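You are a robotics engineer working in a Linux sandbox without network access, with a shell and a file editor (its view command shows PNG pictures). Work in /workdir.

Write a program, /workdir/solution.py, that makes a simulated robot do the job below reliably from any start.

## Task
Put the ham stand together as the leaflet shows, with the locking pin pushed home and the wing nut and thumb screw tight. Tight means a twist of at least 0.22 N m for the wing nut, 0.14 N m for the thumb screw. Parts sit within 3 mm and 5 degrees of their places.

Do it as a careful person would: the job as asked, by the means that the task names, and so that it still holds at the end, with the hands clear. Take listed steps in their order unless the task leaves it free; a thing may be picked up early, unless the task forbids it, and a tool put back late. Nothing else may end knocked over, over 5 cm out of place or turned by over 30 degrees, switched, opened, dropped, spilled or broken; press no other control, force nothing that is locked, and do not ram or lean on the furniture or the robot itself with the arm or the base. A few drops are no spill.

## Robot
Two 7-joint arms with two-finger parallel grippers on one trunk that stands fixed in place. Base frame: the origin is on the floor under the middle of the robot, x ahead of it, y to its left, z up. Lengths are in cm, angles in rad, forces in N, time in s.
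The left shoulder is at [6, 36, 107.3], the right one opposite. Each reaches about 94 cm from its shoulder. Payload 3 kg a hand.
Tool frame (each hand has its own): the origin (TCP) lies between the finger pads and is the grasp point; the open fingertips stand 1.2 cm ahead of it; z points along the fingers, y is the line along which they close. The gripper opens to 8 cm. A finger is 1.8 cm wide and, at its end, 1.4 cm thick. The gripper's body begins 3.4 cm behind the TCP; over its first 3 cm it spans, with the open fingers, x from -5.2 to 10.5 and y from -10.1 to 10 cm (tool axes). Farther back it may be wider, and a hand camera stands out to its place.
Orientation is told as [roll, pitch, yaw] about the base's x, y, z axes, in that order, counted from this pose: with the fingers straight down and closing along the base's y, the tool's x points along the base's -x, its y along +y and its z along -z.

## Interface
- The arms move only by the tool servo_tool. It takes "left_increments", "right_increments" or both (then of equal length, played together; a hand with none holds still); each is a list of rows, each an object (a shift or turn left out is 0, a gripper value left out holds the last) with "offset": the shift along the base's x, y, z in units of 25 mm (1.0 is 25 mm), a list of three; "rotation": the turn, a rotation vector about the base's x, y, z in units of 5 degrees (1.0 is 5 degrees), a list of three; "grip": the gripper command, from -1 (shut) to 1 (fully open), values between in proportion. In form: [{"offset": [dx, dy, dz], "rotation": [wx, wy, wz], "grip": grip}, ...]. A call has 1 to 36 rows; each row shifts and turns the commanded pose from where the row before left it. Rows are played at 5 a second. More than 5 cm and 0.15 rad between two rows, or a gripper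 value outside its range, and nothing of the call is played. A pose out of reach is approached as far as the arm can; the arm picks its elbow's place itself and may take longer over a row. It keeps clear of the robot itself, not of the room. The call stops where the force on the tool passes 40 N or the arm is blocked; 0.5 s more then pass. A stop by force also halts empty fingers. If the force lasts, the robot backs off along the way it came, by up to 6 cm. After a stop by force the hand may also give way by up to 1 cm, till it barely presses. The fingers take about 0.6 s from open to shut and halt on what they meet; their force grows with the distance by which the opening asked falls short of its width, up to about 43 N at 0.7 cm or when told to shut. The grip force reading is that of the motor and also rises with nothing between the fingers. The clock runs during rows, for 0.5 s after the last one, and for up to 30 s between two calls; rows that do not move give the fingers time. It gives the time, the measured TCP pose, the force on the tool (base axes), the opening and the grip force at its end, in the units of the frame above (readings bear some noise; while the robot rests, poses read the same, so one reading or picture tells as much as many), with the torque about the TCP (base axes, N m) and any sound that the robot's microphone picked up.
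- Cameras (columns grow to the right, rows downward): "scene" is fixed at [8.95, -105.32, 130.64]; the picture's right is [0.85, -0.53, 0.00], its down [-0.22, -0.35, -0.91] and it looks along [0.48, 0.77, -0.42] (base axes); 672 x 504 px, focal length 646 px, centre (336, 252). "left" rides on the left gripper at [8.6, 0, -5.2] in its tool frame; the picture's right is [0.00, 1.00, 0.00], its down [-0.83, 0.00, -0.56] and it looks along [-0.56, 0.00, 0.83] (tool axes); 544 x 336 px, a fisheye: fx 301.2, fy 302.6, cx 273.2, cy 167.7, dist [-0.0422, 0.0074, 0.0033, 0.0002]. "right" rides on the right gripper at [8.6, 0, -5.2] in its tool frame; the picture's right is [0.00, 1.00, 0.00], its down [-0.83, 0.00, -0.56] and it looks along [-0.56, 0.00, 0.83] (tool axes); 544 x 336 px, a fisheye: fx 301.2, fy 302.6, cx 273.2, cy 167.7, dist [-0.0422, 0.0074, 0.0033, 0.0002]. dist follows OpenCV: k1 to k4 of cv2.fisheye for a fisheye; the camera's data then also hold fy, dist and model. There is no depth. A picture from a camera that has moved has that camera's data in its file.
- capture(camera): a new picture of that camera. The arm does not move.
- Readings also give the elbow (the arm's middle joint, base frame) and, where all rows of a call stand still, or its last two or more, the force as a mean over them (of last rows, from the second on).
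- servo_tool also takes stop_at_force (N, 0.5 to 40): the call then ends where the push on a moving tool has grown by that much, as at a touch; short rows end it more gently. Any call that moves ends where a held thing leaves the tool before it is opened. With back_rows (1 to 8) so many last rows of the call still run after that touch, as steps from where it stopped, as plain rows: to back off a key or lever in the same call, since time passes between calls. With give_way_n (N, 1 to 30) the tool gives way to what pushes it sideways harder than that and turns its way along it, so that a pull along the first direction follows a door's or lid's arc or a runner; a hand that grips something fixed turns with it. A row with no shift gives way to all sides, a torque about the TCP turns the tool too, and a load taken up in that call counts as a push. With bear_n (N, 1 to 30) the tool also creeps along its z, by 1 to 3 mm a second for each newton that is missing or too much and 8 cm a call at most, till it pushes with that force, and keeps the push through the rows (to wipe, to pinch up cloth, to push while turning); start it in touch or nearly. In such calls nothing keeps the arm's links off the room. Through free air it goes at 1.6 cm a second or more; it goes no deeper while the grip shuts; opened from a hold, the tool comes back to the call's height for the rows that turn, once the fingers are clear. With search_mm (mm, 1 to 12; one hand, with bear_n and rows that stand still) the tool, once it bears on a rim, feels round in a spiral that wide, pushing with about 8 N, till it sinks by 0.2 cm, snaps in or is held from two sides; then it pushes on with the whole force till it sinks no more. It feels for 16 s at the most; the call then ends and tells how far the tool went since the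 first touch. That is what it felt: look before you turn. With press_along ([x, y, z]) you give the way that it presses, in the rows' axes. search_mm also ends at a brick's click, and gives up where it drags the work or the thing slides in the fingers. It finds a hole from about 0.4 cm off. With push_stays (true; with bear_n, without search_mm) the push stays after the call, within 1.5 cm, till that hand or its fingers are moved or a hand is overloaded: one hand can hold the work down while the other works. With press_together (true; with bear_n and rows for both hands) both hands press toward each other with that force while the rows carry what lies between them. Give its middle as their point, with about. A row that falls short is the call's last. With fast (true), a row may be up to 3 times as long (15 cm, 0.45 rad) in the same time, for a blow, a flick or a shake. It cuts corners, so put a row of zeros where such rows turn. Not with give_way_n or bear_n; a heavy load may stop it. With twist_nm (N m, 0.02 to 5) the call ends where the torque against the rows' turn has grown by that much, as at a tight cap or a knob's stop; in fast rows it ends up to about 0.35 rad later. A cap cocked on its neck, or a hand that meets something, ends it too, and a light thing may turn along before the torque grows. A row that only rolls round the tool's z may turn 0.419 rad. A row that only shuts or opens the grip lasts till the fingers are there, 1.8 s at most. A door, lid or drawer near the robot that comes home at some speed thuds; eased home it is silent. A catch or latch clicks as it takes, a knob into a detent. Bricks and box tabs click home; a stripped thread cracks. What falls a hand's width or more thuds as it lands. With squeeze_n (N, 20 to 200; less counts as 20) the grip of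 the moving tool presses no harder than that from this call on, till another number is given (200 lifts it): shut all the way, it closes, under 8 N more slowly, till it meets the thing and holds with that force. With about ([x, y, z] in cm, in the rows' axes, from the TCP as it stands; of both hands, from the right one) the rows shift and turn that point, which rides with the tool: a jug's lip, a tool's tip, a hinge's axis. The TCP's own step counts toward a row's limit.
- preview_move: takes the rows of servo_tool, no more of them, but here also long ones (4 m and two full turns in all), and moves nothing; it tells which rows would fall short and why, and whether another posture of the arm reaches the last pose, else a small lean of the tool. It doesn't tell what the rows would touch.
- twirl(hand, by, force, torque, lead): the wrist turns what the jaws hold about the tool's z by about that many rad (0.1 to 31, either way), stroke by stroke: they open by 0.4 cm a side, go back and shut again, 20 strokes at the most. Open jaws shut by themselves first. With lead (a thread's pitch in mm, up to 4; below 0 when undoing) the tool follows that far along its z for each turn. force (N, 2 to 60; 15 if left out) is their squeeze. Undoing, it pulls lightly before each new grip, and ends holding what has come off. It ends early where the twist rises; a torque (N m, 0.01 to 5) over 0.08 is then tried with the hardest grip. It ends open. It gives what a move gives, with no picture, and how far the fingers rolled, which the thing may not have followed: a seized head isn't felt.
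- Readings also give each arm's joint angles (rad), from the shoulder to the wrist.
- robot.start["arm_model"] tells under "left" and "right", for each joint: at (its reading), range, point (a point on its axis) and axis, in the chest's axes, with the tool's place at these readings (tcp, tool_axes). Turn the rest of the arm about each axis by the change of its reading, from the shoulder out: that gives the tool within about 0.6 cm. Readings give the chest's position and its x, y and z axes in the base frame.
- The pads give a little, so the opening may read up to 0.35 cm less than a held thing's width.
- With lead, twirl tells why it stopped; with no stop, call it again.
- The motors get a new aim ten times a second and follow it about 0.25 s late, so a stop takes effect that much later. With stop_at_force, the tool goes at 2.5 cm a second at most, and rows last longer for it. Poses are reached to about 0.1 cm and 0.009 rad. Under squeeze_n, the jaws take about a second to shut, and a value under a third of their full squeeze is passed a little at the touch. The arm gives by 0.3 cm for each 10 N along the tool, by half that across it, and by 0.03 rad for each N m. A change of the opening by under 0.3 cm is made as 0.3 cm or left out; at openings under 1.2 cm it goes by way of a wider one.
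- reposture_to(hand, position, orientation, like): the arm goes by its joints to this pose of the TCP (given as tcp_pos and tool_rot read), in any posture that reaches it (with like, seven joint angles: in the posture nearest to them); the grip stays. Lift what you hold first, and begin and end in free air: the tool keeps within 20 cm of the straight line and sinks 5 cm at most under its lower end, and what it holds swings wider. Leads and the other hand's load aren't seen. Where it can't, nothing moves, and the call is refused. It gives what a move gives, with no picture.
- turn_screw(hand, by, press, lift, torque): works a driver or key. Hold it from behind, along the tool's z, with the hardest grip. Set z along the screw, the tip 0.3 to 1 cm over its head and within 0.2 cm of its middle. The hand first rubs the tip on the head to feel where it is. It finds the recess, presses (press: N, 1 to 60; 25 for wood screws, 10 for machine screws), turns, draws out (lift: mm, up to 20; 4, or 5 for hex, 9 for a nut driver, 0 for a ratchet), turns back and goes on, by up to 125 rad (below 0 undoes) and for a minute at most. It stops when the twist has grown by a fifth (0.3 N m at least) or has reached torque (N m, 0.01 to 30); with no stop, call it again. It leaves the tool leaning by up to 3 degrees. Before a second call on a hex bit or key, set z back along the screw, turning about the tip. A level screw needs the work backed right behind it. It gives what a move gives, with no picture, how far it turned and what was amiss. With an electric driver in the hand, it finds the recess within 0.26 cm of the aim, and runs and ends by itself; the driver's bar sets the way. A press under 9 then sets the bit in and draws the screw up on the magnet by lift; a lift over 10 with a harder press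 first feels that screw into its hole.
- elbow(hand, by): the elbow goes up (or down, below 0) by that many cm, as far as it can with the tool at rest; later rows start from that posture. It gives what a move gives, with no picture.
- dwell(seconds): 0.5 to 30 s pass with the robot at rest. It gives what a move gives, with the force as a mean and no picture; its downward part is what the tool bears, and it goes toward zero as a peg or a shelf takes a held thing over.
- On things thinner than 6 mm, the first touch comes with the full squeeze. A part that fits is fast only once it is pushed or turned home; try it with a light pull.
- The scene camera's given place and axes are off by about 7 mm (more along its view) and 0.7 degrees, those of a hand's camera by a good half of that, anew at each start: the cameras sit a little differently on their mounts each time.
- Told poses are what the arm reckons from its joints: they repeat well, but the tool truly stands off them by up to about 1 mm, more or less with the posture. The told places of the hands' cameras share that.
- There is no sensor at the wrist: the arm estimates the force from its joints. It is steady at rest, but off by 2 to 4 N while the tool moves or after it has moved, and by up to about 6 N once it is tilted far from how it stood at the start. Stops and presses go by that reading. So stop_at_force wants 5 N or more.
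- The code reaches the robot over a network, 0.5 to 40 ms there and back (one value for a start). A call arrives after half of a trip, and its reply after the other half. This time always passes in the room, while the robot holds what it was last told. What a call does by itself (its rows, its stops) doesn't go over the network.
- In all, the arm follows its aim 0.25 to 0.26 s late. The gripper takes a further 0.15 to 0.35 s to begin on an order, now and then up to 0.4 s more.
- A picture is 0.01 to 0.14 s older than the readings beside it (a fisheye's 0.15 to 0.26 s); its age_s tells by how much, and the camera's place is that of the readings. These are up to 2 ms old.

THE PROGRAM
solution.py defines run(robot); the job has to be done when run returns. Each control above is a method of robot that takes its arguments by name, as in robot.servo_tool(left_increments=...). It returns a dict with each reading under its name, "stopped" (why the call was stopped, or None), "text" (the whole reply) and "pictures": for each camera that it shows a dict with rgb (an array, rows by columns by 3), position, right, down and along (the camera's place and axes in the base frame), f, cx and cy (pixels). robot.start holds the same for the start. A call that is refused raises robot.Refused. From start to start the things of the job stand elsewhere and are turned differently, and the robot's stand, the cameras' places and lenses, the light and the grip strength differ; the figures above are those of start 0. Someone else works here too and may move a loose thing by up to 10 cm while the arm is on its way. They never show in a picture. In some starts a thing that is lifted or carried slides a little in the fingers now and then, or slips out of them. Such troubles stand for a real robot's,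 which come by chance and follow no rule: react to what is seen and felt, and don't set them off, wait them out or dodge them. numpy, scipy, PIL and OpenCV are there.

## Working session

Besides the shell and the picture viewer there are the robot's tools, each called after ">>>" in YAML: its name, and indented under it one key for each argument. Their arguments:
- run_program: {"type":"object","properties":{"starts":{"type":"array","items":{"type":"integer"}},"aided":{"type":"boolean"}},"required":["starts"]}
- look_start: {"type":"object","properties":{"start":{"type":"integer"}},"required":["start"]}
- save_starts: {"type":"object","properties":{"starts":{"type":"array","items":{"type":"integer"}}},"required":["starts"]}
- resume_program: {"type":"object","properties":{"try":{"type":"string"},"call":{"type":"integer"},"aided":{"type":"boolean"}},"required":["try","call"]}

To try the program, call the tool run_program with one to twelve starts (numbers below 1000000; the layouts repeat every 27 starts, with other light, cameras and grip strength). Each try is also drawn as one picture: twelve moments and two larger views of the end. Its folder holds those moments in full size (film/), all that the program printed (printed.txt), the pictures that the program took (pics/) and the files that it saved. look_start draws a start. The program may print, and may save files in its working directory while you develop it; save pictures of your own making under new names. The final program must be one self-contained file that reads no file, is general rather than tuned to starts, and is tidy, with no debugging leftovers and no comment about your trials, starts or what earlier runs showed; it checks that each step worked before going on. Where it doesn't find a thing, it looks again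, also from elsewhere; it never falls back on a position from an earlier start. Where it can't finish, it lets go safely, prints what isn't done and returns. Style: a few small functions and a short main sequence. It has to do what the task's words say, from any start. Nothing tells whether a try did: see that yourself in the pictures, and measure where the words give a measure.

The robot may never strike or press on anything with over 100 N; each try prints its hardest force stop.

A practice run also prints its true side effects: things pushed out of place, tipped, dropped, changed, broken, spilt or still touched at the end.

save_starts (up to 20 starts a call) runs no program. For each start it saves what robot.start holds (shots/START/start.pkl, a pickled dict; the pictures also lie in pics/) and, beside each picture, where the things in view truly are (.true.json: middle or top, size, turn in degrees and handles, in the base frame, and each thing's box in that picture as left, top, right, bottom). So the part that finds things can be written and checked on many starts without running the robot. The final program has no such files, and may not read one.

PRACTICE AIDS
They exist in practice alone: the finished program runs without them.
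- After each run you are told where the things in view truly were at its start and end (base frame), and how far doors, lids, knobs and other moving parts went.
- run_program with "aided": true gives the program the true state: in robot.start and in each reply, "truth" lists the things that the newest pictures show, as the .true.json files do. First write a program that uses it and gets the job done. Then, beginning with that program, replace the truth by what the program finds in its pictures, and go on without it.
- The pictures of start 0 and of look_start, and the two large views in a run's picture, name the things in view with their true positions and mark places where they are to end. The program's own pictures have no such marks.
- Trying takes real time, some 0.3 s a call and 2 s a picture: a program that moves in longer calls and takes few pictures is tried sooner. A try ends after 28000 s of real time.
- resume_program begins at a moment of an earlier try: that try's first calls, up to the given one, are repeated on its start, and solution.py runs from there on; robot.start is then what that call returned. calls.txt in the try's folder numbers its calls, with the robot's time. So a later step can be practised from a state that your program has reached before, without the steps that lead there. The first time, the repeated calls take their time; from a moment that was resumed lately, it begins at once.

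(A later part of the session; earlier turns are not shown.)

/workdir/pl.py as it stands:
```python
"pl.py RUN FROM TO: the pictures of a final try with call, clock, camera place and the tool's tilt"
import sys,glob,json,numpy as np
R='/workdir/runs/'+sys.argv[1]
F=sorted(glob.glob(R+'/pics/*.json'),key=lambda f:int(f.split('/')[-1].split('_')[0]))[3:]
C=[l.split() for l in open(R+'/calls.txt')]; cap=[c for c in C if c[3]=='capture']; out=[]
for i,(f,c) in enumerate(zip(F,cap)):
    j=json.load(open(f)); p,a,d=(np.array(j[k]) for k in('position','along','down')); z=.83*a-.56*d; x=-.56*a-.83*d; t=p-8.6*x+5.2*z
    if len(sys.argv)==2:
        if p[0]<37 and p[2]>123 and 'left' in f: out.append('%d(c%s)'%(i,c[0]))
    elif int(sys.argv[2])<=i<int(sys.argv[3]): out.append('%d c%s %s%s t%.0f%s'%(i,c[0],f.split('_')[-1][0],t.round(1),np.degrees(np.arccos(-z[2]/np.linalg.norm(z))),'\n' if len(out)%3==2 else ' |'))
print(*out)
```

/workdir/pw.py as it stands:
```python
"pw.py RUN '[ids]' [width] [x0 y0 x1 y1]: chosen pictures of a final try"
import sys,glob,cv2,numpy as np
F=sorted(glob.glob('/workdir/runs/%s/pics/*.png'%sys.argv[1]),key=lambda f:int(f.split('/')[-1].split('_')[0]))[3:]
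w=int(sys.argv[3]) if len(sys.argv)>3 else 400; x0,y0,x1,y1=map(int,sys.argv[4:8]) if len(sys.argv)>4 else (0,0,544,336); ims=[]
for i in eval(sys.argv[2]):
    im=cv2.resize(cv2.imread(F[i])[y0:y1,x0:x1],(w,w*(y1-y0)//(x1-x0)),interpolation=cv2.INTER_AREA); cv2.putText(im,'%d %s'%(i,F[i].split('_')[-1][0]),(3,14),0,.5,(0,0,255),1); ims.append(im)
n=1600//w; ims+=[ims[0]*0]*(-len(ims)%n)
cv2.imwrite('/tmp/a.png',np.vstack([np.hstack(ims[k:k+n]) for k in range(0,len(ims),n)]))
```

>>> run_program:
  starts: [352,356,358,360,362,364,366,369,372,374,375,377]

```text
start 352: the program ran to its end; ended at 1786 s after 761 calls; force stops 0; side effects: none; picture: runs/048_start352/film.png
truly, at the start (base frame, cm): ham stand base middle [69.8, -33.8, 83.5], turned -92.0 degrees; upright arm middle [75.0, 17.1, 92.4], turned -90.0 degrees; locking pin middle [60.7, 2.0, 83.2], turned -90.0 degrees; cradle block middle [76.4, 2.5, 83.6], turned -90.0 degrees; cradle block middle [76.4, -5.5, 83.6], turned -90.0 degrees; steel spike middle [69.5, -7.5, 82.9], turned -90.0 degrees; drip dish middle [57.4, 10.4, 82.4], turned 94.0 degrees; hoof collar middle [67.0, 11.5, 85.3], turned -90.0 degrees; brass washer middle [58.5, -3.8, 82.4], turned -90.0 degrees; wing nut middle [69.7, 19.9, 82.1], turned 5.0 degrees; thumb screw middle [63.0, -7.5, 82.5], turned -90.0 degrees; ham stand parts board middle [66.5, 7.0, 81.7], turned -90.0 degrees; coffee pot middle [64.0, 38.0, 90.0], turned -40.0 degrees; ripe tomato middle [84.7, -2.0, 82.4], turned -150.0 degrees; ripe tomato middle [90.1, 5.2, 82.5], turned -120.0 degrees; clay dish on the table middle [90.0, 16.0, 81.8], turned 180.0 degrees
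truly, at the end (base frame, cm): ham stand base middle [70.2, -32.7, 83.5], turned -91.0 degrees; upright arm middle [70.3, -21.5, 92.0], turned -92.0 degrees; locking pin middle [67.8, -19.1, 85.2], turned -91.0 degrees; cradle block middle [74.6, -45.2, 84.3], turned 89.0 degrees; cradle block middle [65.4, -45.1, 84.3], turned -90.0 degrees; steel spike middle [70.0, -45.1, 83.5], turned 89.0 degrees; drip dish middle [70.2, -32.6, 83.3], turned -91.0 degrees; hoof collar middle [70.3, -21.5, 104.9], turned -90.0 degrees; brass washer middle [70.4, -18.5, 101.7], turned 178.0 degrees; wing nut middle [70.4, -18.6, 103.0], turned -37.0 degrees; thumb screw middle [70.3, -24.6, 108.6], turned -59.0 degrees; coffee pot middle [64.0, 38.0, 90.0], turned -40.0 degrees
truly, parts that move: churro maker crank turns from 0 (shut) to 360 (open) degrees: 0 at the start, 0 to 0 on the way, 0 at the end
Trouble: the dish is not in its place
Trouble: the jaws missed the wing nut
The ham stand is together.

start 356: the program ran to its end; ended at 1468 s after 638 calls; force stops 0; side effects: none; picture: runs/048_start356/film.png
truly, at the start (base frame, cm): ham stand base middle [69.1, -25.3, 83.5], turned -89.0 degrees; upright arm middle [80.0, 27.1, 92.4], turned -90.0 degrees; locking pin middle [65.7, 12.0, 83.2], turned -90.0 degrees; cradle block middle [81.4, 12.5, 83.6], turned -90.0 degrees; cradle block middle [81.4, 4.5, 83.6], turned -90.0 degrees; steel spike middle [74.5, 2.5, 82.9], turned -90.0 degrees; drip dish middle [59.9, 24.1, 82.4], turned 103.0 degrees; hoof collar middle [72.0, 21.5, 85.3], turned -90.0 degrees; brass washer middle [63.5, 6.2, 82.4], turned -90.0 degrees; wing nut middle [75.4, 9.8, 82.1], turned -43.0 degrees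; thumb screw middle [68.0, 2.5, 82.5], turned -90.0 degrees; coffee pot middle [69.0, 48.0, 90.0], turned -40.0 degrees; ham stand parts board middle [71.5, 17.0, 81.7], turned -90.0 degrees; ball of churro dough middle [90.8, -34.7, 82.2], turned 180.0 degrees; vitamin tablet middle [85.0, 49.0, 80.3], turned -155.0 degrees; small clay dish middle [95.0, -15.0, 81.8], turned 180.0 degrees
truly, at the end (base frame, cm): ham stand base middle [69.1, -25.3, 83.5], turned -89.0 degrees; upright arm middle [68.9, -14.1, 92.0], turned -90.0 degrees; locking pin middle [66.3, -11.8, 85.2], turned -90.0 degrees; cradle block middle [73.9, -37.6, 84.3], turned 91.0 degrees; cradle block middle [64.7, -37.8, 84.3], turned -89.0 degrees; steel spike middle [69.3, -37.7, 83.5], turned 91.0 degrees; drip dish middle [69.1, -25.3, 83.3], turned 90.0 degrees; hoof collar middle [68.9, -14.1, 104.9], turned -88.0 degrees; brass washer middle [68.9, -11.2, 101.7], turned -149.0 degrees; wing nut middle [68.9, -11.2, 103.0], turned -37.0 degrees; thumb screw middle [69.0, -17.2, 108.6], turned -5.0 degrees; coffee pot middle [69.0, 48.0, 90.0], turned -40.0 degrees
truly, parts that move: monday lid of the morning pill box turns from 0 (shut) to 110 (open) degrees: -0 at the start, -0 to -0 on the way, -0 at the end
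The ham stand is together.

start 358: the program ran to its end; ended at 2981 s after 1314 calls; force stops 0; side effects: none; picture: runs/048_start358/film.png
truly, at the start (base frame, cm): ham stand base middle [70.4, -34.4, 83.5], turned -98.0 degrees; upright arm middle [80.0, 17.1, 92.4], turned -90.0 degrees; locking pin middle [65.6, 2.0, 83.2], turned -90.0 degrees; cradle block middle [81.4, 2.5, 83.6], turned -90.0 degrees; cradle block middle [81.4, -5.5, 83.6], turned -90.0 degrees; steel spike middle [74.5, -7.5, 82.9], turned -90.0 degrees; drip dish middle [63.7, 17.5, 82.4], turned -90.0 degrees; hoof collar middle [72.0, 11.5, 85.3], turned -90.0 degrees; brass washer middle [63.5, -3.8, 82.4], turned -90.0 degrees; wing nut middle [80.8, 10.1, 82.1], turned 172.0 degrees; thumb screw middle [68.0, -7.5, 82.5], turned -90.0 degrees; ham stand parts board middle [71.5, 7.0, 81.7], turned -90.0 degrees; coffee pot middle [69.0, 38.0, 90.0], turned -40.0 degrees
truly, at the end (base frame, cm): ham stand base middle [70.3, -34.4, 83.5], turned -98.0 degrees; upright arm middle [71.9, -23.4, 92.0], turned -99.0 degrees; locking pin middle [69.8, -20.7, 85.2], turned -99.0 degrees; cradle block middle [73.1, -47.5, 84.3], turned 82.0 degrees; cradle block middle [64.0, -46.1, 84.3], turned -98.0 degrees; steel spike middle [68.6, -46.8, 83.5], turned -69.0 degrees; drip dish middle [70.4, -34.4, 83.3], turned -98.0 degrees; hoof collar middle [71.8, -23.4, 104.9], turned -101.0 degrees; brass washer middle [72.3, -20.4, 101.7], turned 135.0 degrees; wing nut middle [72.4, -20.5, 103.0], turned -48.0 degrees; thumb screw middle [71.3, -26.3, 108.6], turned -131.0 degrees; coffee pot middle [69.0, 38.0, 90.0], turned -40.0 degrees
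truly, parts that move: monday lid of the morning pill box turns from 0 (shut) to 110 (open) degrees: -0 at the start, -0 to -0 on the way, -0 at the end
Trouble: the upright has slipped out
Trouble: the pin has slipped out
Trouble: the wing nut has slipped out
Trouble: the thumb screw is out of its place
Trouble: the thumb screw is out of its place
Trouble: the thumb screw is out of its place
Trouble: the thumb screw is out of its place
The ham stand is together.

start 360: the program ran to its end; ended at 1812 s after 809 calls; force stops 0; side effects: none; picture: runs/048_start360/film.png
truly, at the start (base frame, cm): ham stand base middle [70.5, -27.8, 83.5], turned -94.0 degrees; upright arm middle [80.0, 22.1, 92.4], turned -90.0 degrees; locking pin middle [65.7, 7.0, 83.2], turned -90.0 degrees; cradle block middle [81.4, 7.5, 83.6], turned -90.0 degrees; cradle block middle [81.4, -0.5, 83.6], turned -90.0 degrees; steel spike middle [74.5, -2.5, 82.9], turned -90.0 degrees; drip dish middle [59.5, 22.5, 82.4], turned 99.0 degrees; hoof collar middle [71.5, 24.8, 85.3], turned -149.0 degrees; brass washer middle [63.5, 1.2, 82.4], turned -90.0 degrees; wing nut middle [63.0, 12.5, 82.5], turned 0.0 degrees; thumb screw middle [68.0, -2.5, 82.5], turned -90.0 degrees; coffee pot middle [69.0, 43.0, 90.0], turned -40.0 degrees; ham stand parts board middle [71.5, 12.0, 81.7], turned -90.0 degrees
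truly, at the end (base frame, cm): ham stand base middle [70.4, -27.8, 83.5], turned -94.0 degrees; upright arm middle [71.1, -16.7, 92.0], turned -94.0 degrees; locking pin middle [68.7, -14.1, 85.2], turned -94.0 degrees; cradle block middle [74.2, -40.6, 84.3], turned 86.0 degrees; cradle block middle [65.0, -39.9, 84.3], turned -94.0 degrees; steel spike middle [69.6, -40.2, 83.5], turned 111.0 degrees; drip dish middle [70.4, -27.8, 83.3], turned 86.0 degrees; hoof collar middle [71.1, -16.7, 104.9], turned -95.0 degrees; brass washer middle [71.4, -13.7, 101.7], turned -36.0 degrees; wing nut middle [71.3, -13.7, 103.0], turned -177.0 degrees; coffee pot middle [69.0, 43.0, 90.0], turned -40.0 degrees
Trouble: the spike has slipped out
Trouble: the wing nut is not where it was
The ham stand is together.

start 362: the program ran to its end; ended at 2306 s after 1016 calls; force stops 0; side effects: none; picture: runs/048_start362/film.png
truly, at the start (base frame, cm): ham stand base middle [69.9, -24.1, 83.5], turned -97.0 degrees; upright arm middle [80.0, 27.1, 92.4], turned -90.0 degrees; locking pin middle [65.7, 12.0, 83.2], turned -90.0 degrees; cradle block middle [81.4, 12.5, 83.6], turned -90.0 degrees; cradle block middle [81.4, 4.5, 83.6], turned -90.0 degrees; steel spike middle [74.5, 2.5, 82.9], turned -90.0 degrees; drip dish middle [63.7, 27.5, 82.4], turned -90.0 degrees; hoof collar middle [72.0, 21.5, 85.3], turned -90.0 degrees; brass washer middle [63.5, 6.2, 82.4], turned -90.0 degrees; wing nut middle [76.5, 7.7, 82.1], turned -140.0 degrees; thumb screw middle [68.0, 2.5, 82.5], turned -90.0 degrees; ham stand parts board middle [71.5, 17.0, 81.7], turned -90.0 degrees; coffee pot middle [69.0, 48.0, 90.0], turned -40.0 degrees
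truly, at the end (base frame, cm): ham stand base middle [70.0, -24.1, 83.5], turned -97.0 degrees; upright arm middle [71.4, -13.1, 92.0], turned -98.0 degrees; locking pin middle [69.2, -10.4, 85.2], turned -98.0 degrees; cradle block middle [73.0, -37.1, 84.3], turned 83.0 degrees; cradle block middle [63.8, -35.9, 84.3], turned -97.0 degrees; steel spike middle [68.4, -36.5, 83.5], turned 112.0 degrees; drip dish middle [70.1, -24.1, 83.3], turned -98.0 degrees; hoof collar middle [71.5, -13.0, 104.9], turned -96.0 degrees; brass washer middle [71.8, -10.1, 101.7], turned 162.0 degrees; wing nut middle [71.8, -10.1, 103.0], turned -48.0 degrees; thumb screw middle [71.2, -16.1, 108.6], turned 54.0 degrees; coffee pot middle [69.0, 48.0, 90.0], turned -40.0 degrees
Trouble: the collar is not in sight
Trouble: the upright has slipped out
Trouble: the pin has slipped out
The ham stand is together.

start 364: the program ran to its end; ended at 1436 s after 623 calls; force stops 0; side effects: none; picture: runs/048_start364/film.png
truly, at the start (base frame, cm): ham stand base middle [65.3, -13.1, 83.5], turned -96.0 degrees; upright arm middle [76.2, 34.7, 92.4], turned 79.0 degrees; locking pin middle [60.6, 22.0, 83.2], turned -90.0 degrees; cradle block middle [76.4, 22.5, 83.6], turned -90.0 degrees; cradle block middle [76.4, 14.5, 83.6], turned -90.0 degrees; steel spike middle [69.5, 12.5, 82.9], turned -90.0 degrees; drip dish middle [58.7, 37.5, 82.4], turned -90.0 degrees; hoof collar middle [67.0, 31.5, 85.3], turned -90.0 degrees; brass washer middle [58.5, 16.3, 82.4], turned -90.0 degrees; wing nut middle [64.8, 17.2, 82.1], turned -175.0 degrees; thumb screw middle [63.0, 12.5, 82.5], turned -90.0 degrees; ball of churro dough middle [85.8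, -24.7, 82.2], turned 180.0 degrees; small clay dish middle [90.0, -5.0, 81.8], turned 180.0 degrees; ham stand parts board middle [66.5, 27.0, 81.7], turned -90.0 degrees; ball of churro dough middle [93.0, -24.7, 82.3], turned -180.0 degrees; coffee pot middle [64.0, 58.0, 90.0], turned -40.0 degrees
truly, at the end (base frame, cm): ham stand base middle [65.3, -13.1, 83.5], turned -96.0 degrees; upright arm middle [66.4, -2.0, 92.0], turned -97.0 degrees; locking pin middle [64.1, 0.6, 85.2], turned -97.0 degrees; cradle block middle [68.6, -26.0, 84.3], turned 85.0 degrees; cradle block middle [59.5, -25.1, 84.3], turned -96.0 degrees; steel spike middle [64.1, -25.5, 83.5], turned 52.0 degrees; drip dish middle [65.3, -13.2, 83.3], turned -96.0 degrees; hoof collar middle [66.4, -2.0, 104.9], turned -96.0 degrees; brass washer middle [66.8, 0.9, 101.7], turned -14.0 degrees; wing nut middle [66.7, 0.9, 103.0], turned -64.0 degrees; thumb screw middle [66.1, -5.0, 108.6], turned -67.0 degrees; coffee pot middle [64.0, 58.0, 90.0], turned -40.0 degrees; leaflet middle [66.1, -59.9, 93.3], turned -84.0 degrees
The ham stand is together.

start 366: the program ran to its end; ended at 1336 s after 606 calls; force stops 0; side effects: none; picture: runs/048_start366/film.png
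truly, at the start (base frame, cm): ham stand base middle [71.3, -28.9, 83.5], turned -86.0 degrees; upright arm middle [80.0, 22.1, 92.4], turned -90.0 degrees; locking pin middle [65.7, 7.0, 83.2], turned -90.0 degrees; cradle block middle [81.4, 7.5, 83.6], turned -90.0 degrees; cradle block middle [81.4, -0.5, 83.6], turned -90.0 degrees; steel spike middle [74.5, -2.5, 82.9], turned -90.0 degrees; drip dish middle [63.7, 22.5, 82.4], turned -90.0 degrees; hoof collar middle [72.0, 16.5, 85.3], turned -90.0 degrees; brass washer middle [63.5, 1.2, 82.4], turned -90.0 degrees; wing nut middle [65.1, 11.9, 82.1], turned -117.0 degrees; thumb screw middle [68.0, -2.5, 82.5], turned -90.0 degrees; ham stand parts board middle [71.5, 12.0, 81.7], turned -90.0 degrees; coffee pot middle [69.0, 43.0, 90.0], turned -40.0 degrees
truly, at the end (base frame, cm): ham stand base middle [71.3, -28.9, 83.5], turned -86.0 degrees; upright arm middle [70.6, -17.8, 92.0], turned -87.0 degrees; locking pin middle [67.9, -15.6, 85.2], turned -87.0 degrees; cradle block middle [76.7, -41.1, 84.3], turned 93.0 degrees; cradle block middle [67.5, -41.7, 84.3], turned -86.0 degrees; steel spike middle [72.1, -41.4, 83.5], turned -177.0 degrees; drip dish middle [71.3, -28.9, 83.3], turned -86.0 degrees; hoof collar middle [70.6, -17.8, 104.9], turned -86.0 degrees; brass washer middle [70.4, -14.9, 101.7], turned -146.0 degrees; wing nut middle [70.4, -14.9, 103.0], turned -10.0 degrees; thumb screw middle [70.8, -20.9, 108.6], turned 92.0 degrees; coffee pot middle [69.0, 43.0, 90.0], turned -40.0 degrees
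truly, parts that move: churro maker crank turns from 0 (shut) to 360 (open) degrees: 0 at the start, 0 to 0 on the way, 0 at the end
The ham stand is together.

start 369: the program ran to its end; ended at 1689 s after 794 calls; force stops 0; side effects: none; picture: runs/048_start369/film.png
truly, at the start (base frame, cm): ham stand base middle [62.9, -28.8, 83.5], turned -97.0 degrees; upright arm middle [75.0, 22.1, 92.4], turned -90.0 degrees; locking pin middle [60.7, 7.0, 83.2], turned -90.0 degrees; cradle block middle [76.4, 7.5, 83.6], turned -90.0 degrees; cradle block middle [76.4, -0.5, 83.6], turned -90.0 degrees; steel spike middle [69.5, -2.5, 82.9], turned -90.0 degrees; drip dish middle [58.7, 22.5, 82.4], turned -90.0 degrees; hoof collar middle [67.0, 16.5, 85.3], turned -90.0 degrees; brass washer middle [58.5, 1.2, 82.4], turned -90.0 degrees; wing nut middle [52.9, 12.1, 81.1], turned 176.0 degrees; thumb screw middle [63.0, -2.5, 82.5], turned -90.0 degrees; ham stand parts board middle [66.5, 12.0, 81.7], turned -90.0 degrees; coffee pot middle [64.0, 43.0, 90.0], turned -40.0 degrees; ripe tomato middle [84.7, 3.0, 82.4], turned -150.0 degrees
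truly, at the end (base frame, cm): ham stand base middle [62.9, -28.8, 83.5], turned -98.0 degrees; upright arm middle [64.3, -17.7, 92.0], turned -98.0 degrees; locking pin middle [62.2, -15.0, 85.2], turned -98.0 degrees; cradle block middle [65.8, -41.7, 84.3], turned 82.0 degrees; cradle block middle [56.7, -40.5, 84.3], turned -98.0 degrees; steel spike middle [61.3, -41.1, 83.5], turned -68.0 degrees; drip dish middle [63.0, -28.7, 83.3], turned -97.0 degrees; hoof collar middle [64.3, -17.7, 104.9], turned -99.0 degrees; brass washer middle [64.8, -14.8, 101.7], turned -51.0 degrees; wing nut middle [64.8, -14.8, 103.0], turned -25.0 degrees; thumb screw middle [63.8, -20.7, 108.6], turned -10.0 degrees; coffee pot middle [64.0, 43.0, 90.0], turned -40.0 degrees; leaflet middle [64.3, -73.3, 93.3], turned -92.0 degrees
The ham stand is together.

start 372: the program ran to its end; ended at 2133 s after 780 calls; force stops 0; side effects: none; picture: runs/048_start372/film.png
truly, at the start (base frame, cm): ham stand base middle [71.0, -13.1, 83.5], turned -91.0 degrees; upright arm middle [76.7, 40.2, 92.4], turned -14.0 degrees; locking pin middle [65.7, 22.0, 83.2], turned -90.0 degrees; cradle block middle [81.4, 22.5, 83.6], turned -90.0 degrees; cradle block middle [81.4, 14.5, 83.6], turned -90.0 degrees; steel spike middle [74.5, 12.5, 82.9], turned -90.0 degrees; drip dish middle [63.7, 37.5, 82.4], turned -90.0 degrees; hoof collar middle [72.0, 31.5, 85.3], turned -90.0 degrees; brass washer middle [63.5, 16.2, 82.4], turned -90.0 degrees; wing nut middle [86.5, 32.7, 80.8], turned 85.0 degrees; thumb screw middle [68.0, 12.5, 82.5], turned -90.0 degrees; ham stand parts board middle [71.5, 27.0, 81.7], turned -90.0 degrees; ball of churro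 dough middle [90.8, -24.7, 82.2], turned 180.0 degrees; coffee pot middle [69.0, 58.0, 90.0], turned -40.0 degrees; small clay dish middle [95.0, -5.0, 81.8], turned 180.0 degrees; ball of churro dough middle [98.0, -24.8, 82.3], turned -180.0 degrees
truly, at the end (base frame, cm): ham stand base middle [71.0, -13.1, 83.5], turned -91.0 degrees; upright arm middle [71.2, -1.9, 92.0], turned -91.0 degrees; locking pin middle [68.7, 0.4, 85.2], turned -90.0 degrees; cradle block middle [75.4, -25.6, 84.3], turned 90.0 degrees; cradle block middle [66.3, -25.5, 84.3], turned -91.0 degrees; steel spike middle [70.8, -25.6, 83.5], turned 85.0 degrees; drip dish middle [71.0, -13.1, 83.3], turned 90.0 degrees; hoof collar middle [71.2, -2.0, 104.9], turned -90.0 degrees; brass washer middle [71.3, 0.9, 101.7], turned 30.0 degrees; wing nut middle [85.8, 8.4, 80.8], turned 76.0 degrees; thumb screw middle [68.0, 12.5, 82.5], turned -90.0 degrees; coffee pot middle [69.0, 58.0, 90.0], turned -40.0 degrees
Trouble: the wing nut has slipped out
Trouble: there is no way to grasp the wing nut and carry it to its place
Trouble: there is no way to grasp the wing nut and carry it to its place
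Trouble: there is no way to grasp the wing nut and carry it to its place
Trouble: there is no way to grasp the wing nut and carry it to its place
Trouble: there is no way to grasp the wing nut and carry it to its place
Trouble: there is no way to grasp the wing nut and carry it to its place
Trouble: there is no way to grasp the wing nut and carry it to its place
Not done: wing nut, thumb screw

start 374: the program ran to its end; ended at 1920 s after 837 calls; force stops 0; side effects: none; picture: runs/048_start374/film.png
truly, at the start (base frame, cm): ham stand base middle [73.5, -18.5, 83.5], turned -94.0 degrees; upright arm middle [85.0, 32.1, 92.4], turned -90.0 degrees; locking pin middle [70.7, 17.0, 83.2], turned -90.0 degrees; cradle block middle [86.4, 17.5, 83.6], turned -90.0 degrees; cradle block middle [86.4, 9.5, 83.6], turned -90.0 degrees; steel spike middle [79.5, 7.5, 82.9], turned -90.0 degrees; drip dish middle [68.7, 32.5, 82.4], turned -90.0 degrees; hoof collar middle [77.0, 26.5, 85.3], turned -90.0 degrees; brass washer middle [68.5, 11.2, 82.4], turned -90.0 degrees; wing nut middle [68.0, 22.5, 82.5], turned 0.0 degrees; thumb screw middle [73.0, 7.5, 82.5], turned -90.0 degrees; ham stand parts board middle [76.5, 22.0, 81.7], turned -90.0 degrees; coffee pot middle [74.0, 53.0, 90.0], turned -40.0 degrees
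truly, at the end (base frame, cm): ham stand base middle [73.3, -18.6, 83.5], turned -95.0 degrees; upright arm middle [74.1, -7.5, 92.0], turned -95.0 degrees; locking pin middle [71.8, -4.9, 85.2], turned -95.0 degrees; cradle block middle [76.9, -31.4, 84.3], turned 85.0 degrees; cradle block middle [67.7, -30.6, 84.3], turned -94.0 degrees; steel spike middle [72.3, -31.1, 83.5], turned 85.0 degrees; drip dish middle [73.3, -18.6, 83.3], turned -94.0 degrees; hoof collar middle [74.2, -7.5, 104.9], turned -93.0 degrees; brass washer middle [74.4, -4.5, 101.7], turned -5.0 degrees; wing nut middle [74.4, -4.6, 103.0], turned 0.0 degrees; thumb screw middle [74.0, -10.5, 108.6], turned -35.0 degrees
Trouble: the first block has slipped out
Trouble: the dish has slipped out
The ham stand is together.

start 375: the program ran to its end; ended at 1536 s after 682 calls; force stops 0; side effects: none; picture: runs/048_start375/film.png
truly, at the start (base frame, cm): ham stand base middle [61.7, -24.6, 83.5], turned -96.0 degrees; upright arm middle [75.5, 23.4, 92.4], turned 93.0 degrees; locking pin middle [60.7, 12.0, 83.2], turned -90.0 degrees; cradle block middle [76.4, 12.5, 83.6], turned -90.0 degrees; cradle block middle [76.4, 4.5, 83.6], turned -90.0 degrees; steel spike middle [53.0, -0.5, 82.3], turned -52.0 degrees; drip dish middle [58.7, 27.5, 82.4], turned -90.0 degrees; hoof collar middle [68.1, 21.3, 85.3], turned -87.0 degrees; brass washer middle [58.5, 6.2, 82.4], turned -90.0 degrees; wing nut middle [58.0, 17.5, 82.5], turned 0.0 degrees; thumb screw middle [63.0, 2.5, 82.5], turned -90.0 degrees; ham stand parts board middle [66.5, 17.0, 81.7], turned -90.0 degrees; coffee pot middle [64.0, 48.0, 90.0], turned -40.0 degrees; ripe tomato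 middle [84.7, 8.0, 82.4], turned -150.0 degrees; clay dish on the table middle [90.0, 26.0, 81.8], turned 180.0 degrees; ripe tomato middle [90.1, 15.2, 82.5], turned -120.0 degrees
truly, at the end (base frame, cm): ham stand base middle [61.7, -24.6, 83.5], turned -96.0 degrees; upright arm middle [62.7, -13.5, 92.0], turned -97.0 degrees; locking pin middle [60.5, -10.9, 85.2], turned -97.0 degrees; cradle block middle [65.1, -37.5, 84.3], turned 84.0 degrees; cradle block middle [55.9, -36.6, 84.3], turned -95.0 degrees; steel spike middle [60.5, -37.0, 83.5], turned -87.0 degrees; drip dish middle [61.6, -24.7, 83.3], turned -95.0 degrees; hoof collar middle [62.8, -13.5, 104.9], turned -94.0 degrees; brass washer middle [63.1, -10.5, 101.7], turned -4.0 degrees; wing nut middle [63.1, -10.6, 103.0], turned -64.0 degrees; thumb screw middle [62.6, -16.5, 108.6], turned 86.0 degrees; coffee pot middle [64.0, 48.0, 90.0], turned -40.0 degrees; leaflet middle [66.8, -70.4, 93.3], turned -80.0 degrees
The ham stand is together.

start 377: the program ran to its end; ended at 2613 s after 847 calls; force stops 0; side effects: none; picture: runs/048_start377/film.png
truly, at the start (base frame, cm): ham stand base middle [74.3, -34.4, 83.5], turned -83.0 degrees; upright arm middle [80.0, 17.1, 92.4], turned -90.0 degrees; locking pin middle [65.6, 2.0, 83.2], turned -90.0 degrees; cradle block middle [81.4, 2.5, 83.6], turned -90.0 degrees; cradle block middle [81.4, -5.5, 83.6], turned -90.0 degrees; steel spike middle [74.5, -7.5, 82.9], turned -90.0 degrees; drip dish middle [63.7, 17.5, 82.4], turned -90.0 degrees; hoof collar middle [72.0, 11.5, 85.3], turned -90.0 degrees; brass washer middle [63.5, -3.8, 82.4], turned -90.0 degrees; wing nut middle [61.9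, 6.8, 82.1], turned -131.0 degrees; thumb screw middle [58.5, -7.9, 81.7], turned 170.0 degrees; coffee pot middle [69.0, 38.0, 90.0], turned -40.0 degrees; ham stand parts board middle [71.5, 7.0, 81.7], turned -90.0 degrees
truly, at the end (base frame, cm): ham stand base middle [74.3, -34.4, 83.5], turned -83.0 degrees; upright arm middle [80.0, 17.1, 92.4], turned -90.0 degrees; locking pin middle [65.6, 2.0, 83.2], turned -90.0 degrees; cradle block middle [73.1, -0.6, 82.7], turned -57.0 degrees; cradle block middle [71.2, -47.3, 84.3], turned -84.0 degrees; steel spike middle [74.5, -7.5, 82.9], turned -90.0 degrees; drip dish middle [63.7, 17.5, 82.4], turned -90.0 degrees; hoof collar middle [72.0, 11.5, 85.3], turned -90.0 degrees; brass washer middle [63.5, -3.8, 82.4], turned -90.0 degrees; wing nut middle [61.9, 6.8, 82.1], turned -131.0 degrees; thumb screw middle [58.5, -7.9, 81.7], turned 170.0 degrees; coffee pot middle [69.0, 38.0, 90.0], turned -40.0 degrees
truly, parts that move: churro maker crank turns from 0 (shut) to 360 (open) degrees: 0 at the start, 0 to 0 on the way, 0 at the end; tomato mill crank turns from 0 (shut) to 360 (open) degrees: 0 at the start, 0 to 0 on the way, 0 at the end
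Trouble: the second block has slipped out
Trouble: the second block is not in sight
Trouble: the second block is not in sight
Trouble: the second block is not in sight
Trouble: the second block is not in sight
Trouble: the second block is not in sight
Trouble: the second block is not in sight
Trouble: the second block is not in sight
Not done: second block, spike, dish, upright, pin, collar, washer, wing nut, thumb screw
```

```bash
cd /workdir; python pl.py 048_start360; N=$(ls runs/048_start360/pics/*.png | wc -l); echo $N; python pw.py 048_start360 "[-18,-17,-16,-3,-2,-1]" 530
```

```text
0(c4) 42(c200) 96(c506) 130(c774)
145
```

View /tmp/a.png

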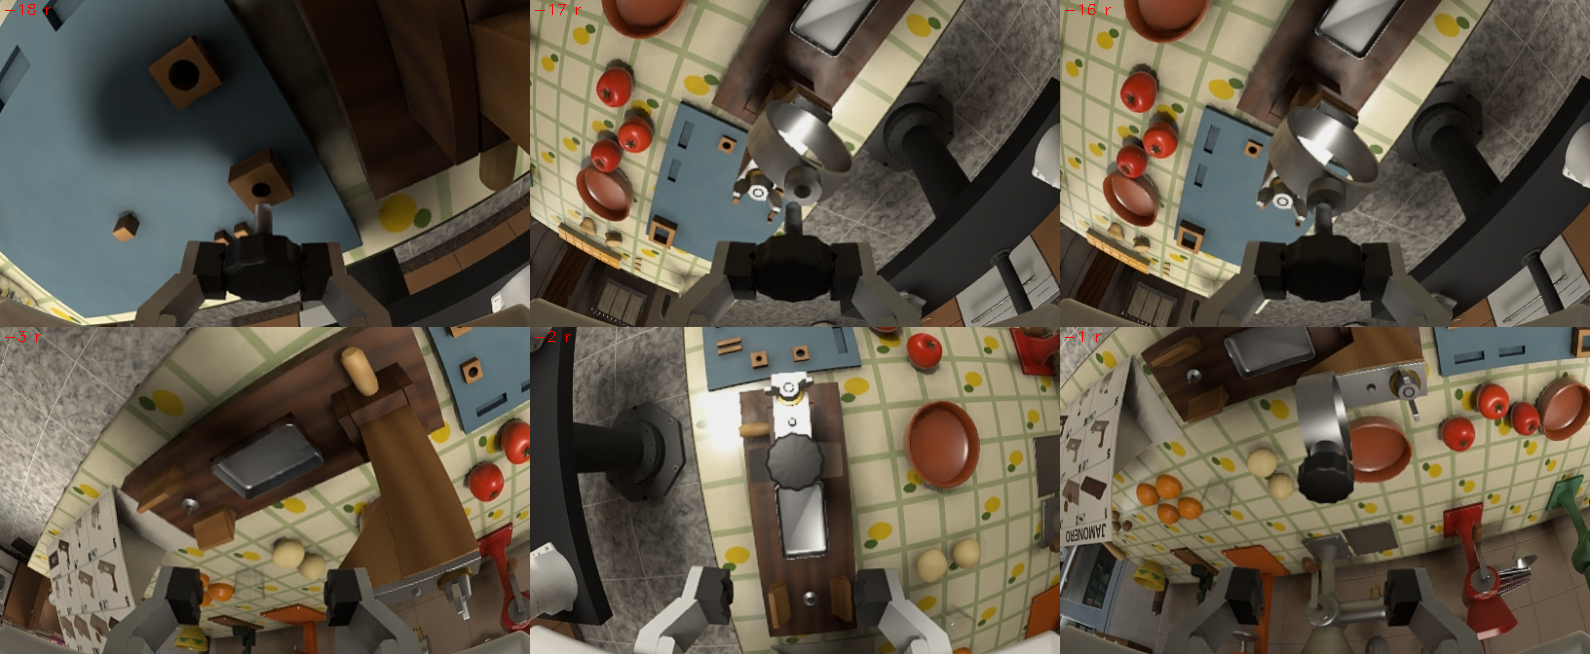

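```bash
cd /workdir && python pl.py 048_start377; python pl.py 048_start377 36 76;  python pl.py 048_start372;  python pl.py 048_start358
```

```text
0(c4) 31(c131) 62(c235) 93(c337) 124(c439) 155(c542) 186(c644) 217(c746)
36 c146 l[ 73.7   6.6 110.6] t15 | 37 c150 r[ 74.9 -34.2 103.2] t14 | 38 c153 r[ 78.7 -35.7 102.6] t0
 39 c157 r[ 73.3 -29.9 102.5] t0 | 40 c160 r[ 65.6 -31.4 100.9] t15 | 41 c164 l[75.7 -0.7 97.6] t15
 42 c167 l[75.  -0.9 97.5] t15 | 43 c170 l[ 75.9   2.5 101.3] t0 | 44 c173 l[79.   0.6 94.8] t30
 45 c177 l[78.3  0.8 94.6] t15 | 46 c180 l[73.8  1.5 98.9] t0 | 47 c183 l[78.6  4.1 98.3] t30
 48 c186 l[80.8 -3.2 98.2] t30 | 49 c190 l[77.6  0.2 94.2] t30 | 50 c195 r[ 80.6 -11.9  93.5] t30
 51 c198 r[ 81.6 -19.9  94.3] t15 | 52 c201 r[ 80.2 -14.6  94.2] t16 | 53 c204 r[ 64.4 -37.3  90.9] t30
 54 c207 r[ 59.2 -37.7  92.3] t0 | 55 c210 r[ 59.5 -36.8  92.3] t0 | 56 c213 r[ 85.2 -11.4  91.1] t30
 57 c216 r[ 86.9 -14.9  91.9] t15 | 58 c219 r[ 87.3 -19.1  90.6] t30 | 59 c222 r[ 87.9 -32.3  90.7] t30
 60 c225 r[ 87.8 -39.6  91.5] t15 | 61 c228 r[ 87.5 -35.1  91.5] t15 | 62 c235 l[ 44.   21.8 119.9] t1
 63 c237 r[ 44.1 -26.3 120. ] t0 | 64 c241 l[ 61.9   7.5 109.1] t0 | 65 c244 l[ 72.   12.3 110.2] t30
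 66 c247 l[ 73.5  16.5 109. ] t0 | 67 c250 l[ 73.7   6.6 110.6] t15 | 68 c254 r[ 75.  -34.4 103.2] t15
 69 c257 r[ 78.  -37.1 102.6] t0 | 70 c261 r[ 73.4 -30.  102.6] t0 | 71 c264 r[ 69.9 -42.5 100.7] t15
 72 c268 l[75.7 -0.7 97.6] t15 | 73 c271 l[75.  -0.8 97.5] t15 | 74 c274 l[ 75.9   2.5 101.2] t0
 75 c277 l[77.5  0.3 94.4] t30 |
0(c4) 75(c397) 93(c460) 108(c514) 123(c569) 138(c623) 153(c676) 168(c729)
0(c4) 52(c273) 70(c361) 113(c599) 144(c829) 156(c869) 173(c943) 185(c983) 202(c1056) 214(c1097) 231(c1167) 243(c1207) 260(c1278)
```

```bash
cd /workdir && python pw.py 048_start377 "[41,42,43,44,45,46]" 530 92 40 452 280; cp /tmp/a.png /tmp/b.png; python pl.py 048_start372 66 93; python pw.py 048_start372 "[72,73,74,88,89,90]" 530;  python -c "
import cv2,numpy as np
cv2.imwrite('/tmp/a.png',np.vstack([cv2.imread('/tmp/b.png'),cv2.imread('/tmp/a.png')]))"
```

```text
66 c336 l[ 71.4  -5.  111. ] t14 | 67 c344 l[ 70.4  -5.1 111.8] t14 | 68 c350 r[63.5 16.2 86.8] t1
 69 c359 r[63.5 16.2 86.6] t1 | 70 c362 r[ 71.2   1.  105.6] t1 | 71 c365 r[ 71.3   0.8 104.7] t1
 72 c373 r[ 71.3   0.8 106.2] t1 | 73 c378 l[85.8 32.6 84.8] t6 | 74 c389 l[86.2 32.7 84.9] t6
 75 c397 l[ 44.   26.7 119.9] t0 | 76 c399 r[ 43.9 -21.3 120. ] t0 | 77 c403 l[ 72.2  26.8 100.5] t15
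 78 c406 l[ 74.6  29.5 100. ] t1 | 79 c410 l[ 70.8  23.  100. ] t0 | 80 c413 l[69.9 35.5 98.3] t15
 81 c417 r[ 67.3 -15.9 102.3] t0 | 82 c420 r[ 74.4 -16.2 102.3] t0 | 83 c423 r[ 73.9 -17.7 102.1] t30
 84 c426 r[ 61.   -4.6 104.5] t15 | 85 c430 l[ 77.6  10.2 102.5] t0 | 86 c433 l[ 78.7  12.3 102.5] t0
 87 c436 l[ 77.8  15.3 101.9] t15 | 88 c440 l[82.  15.2 94.1] t0 | 89 c443 l[79.7 17.4 91.7] t30
 90 c446 l[86.5 16.3 94. ] t15 | 91 c450 r[ 67.2   4.  110.2] t29 | 92 c453 r[ 69.1   2.  111.3] t15
```

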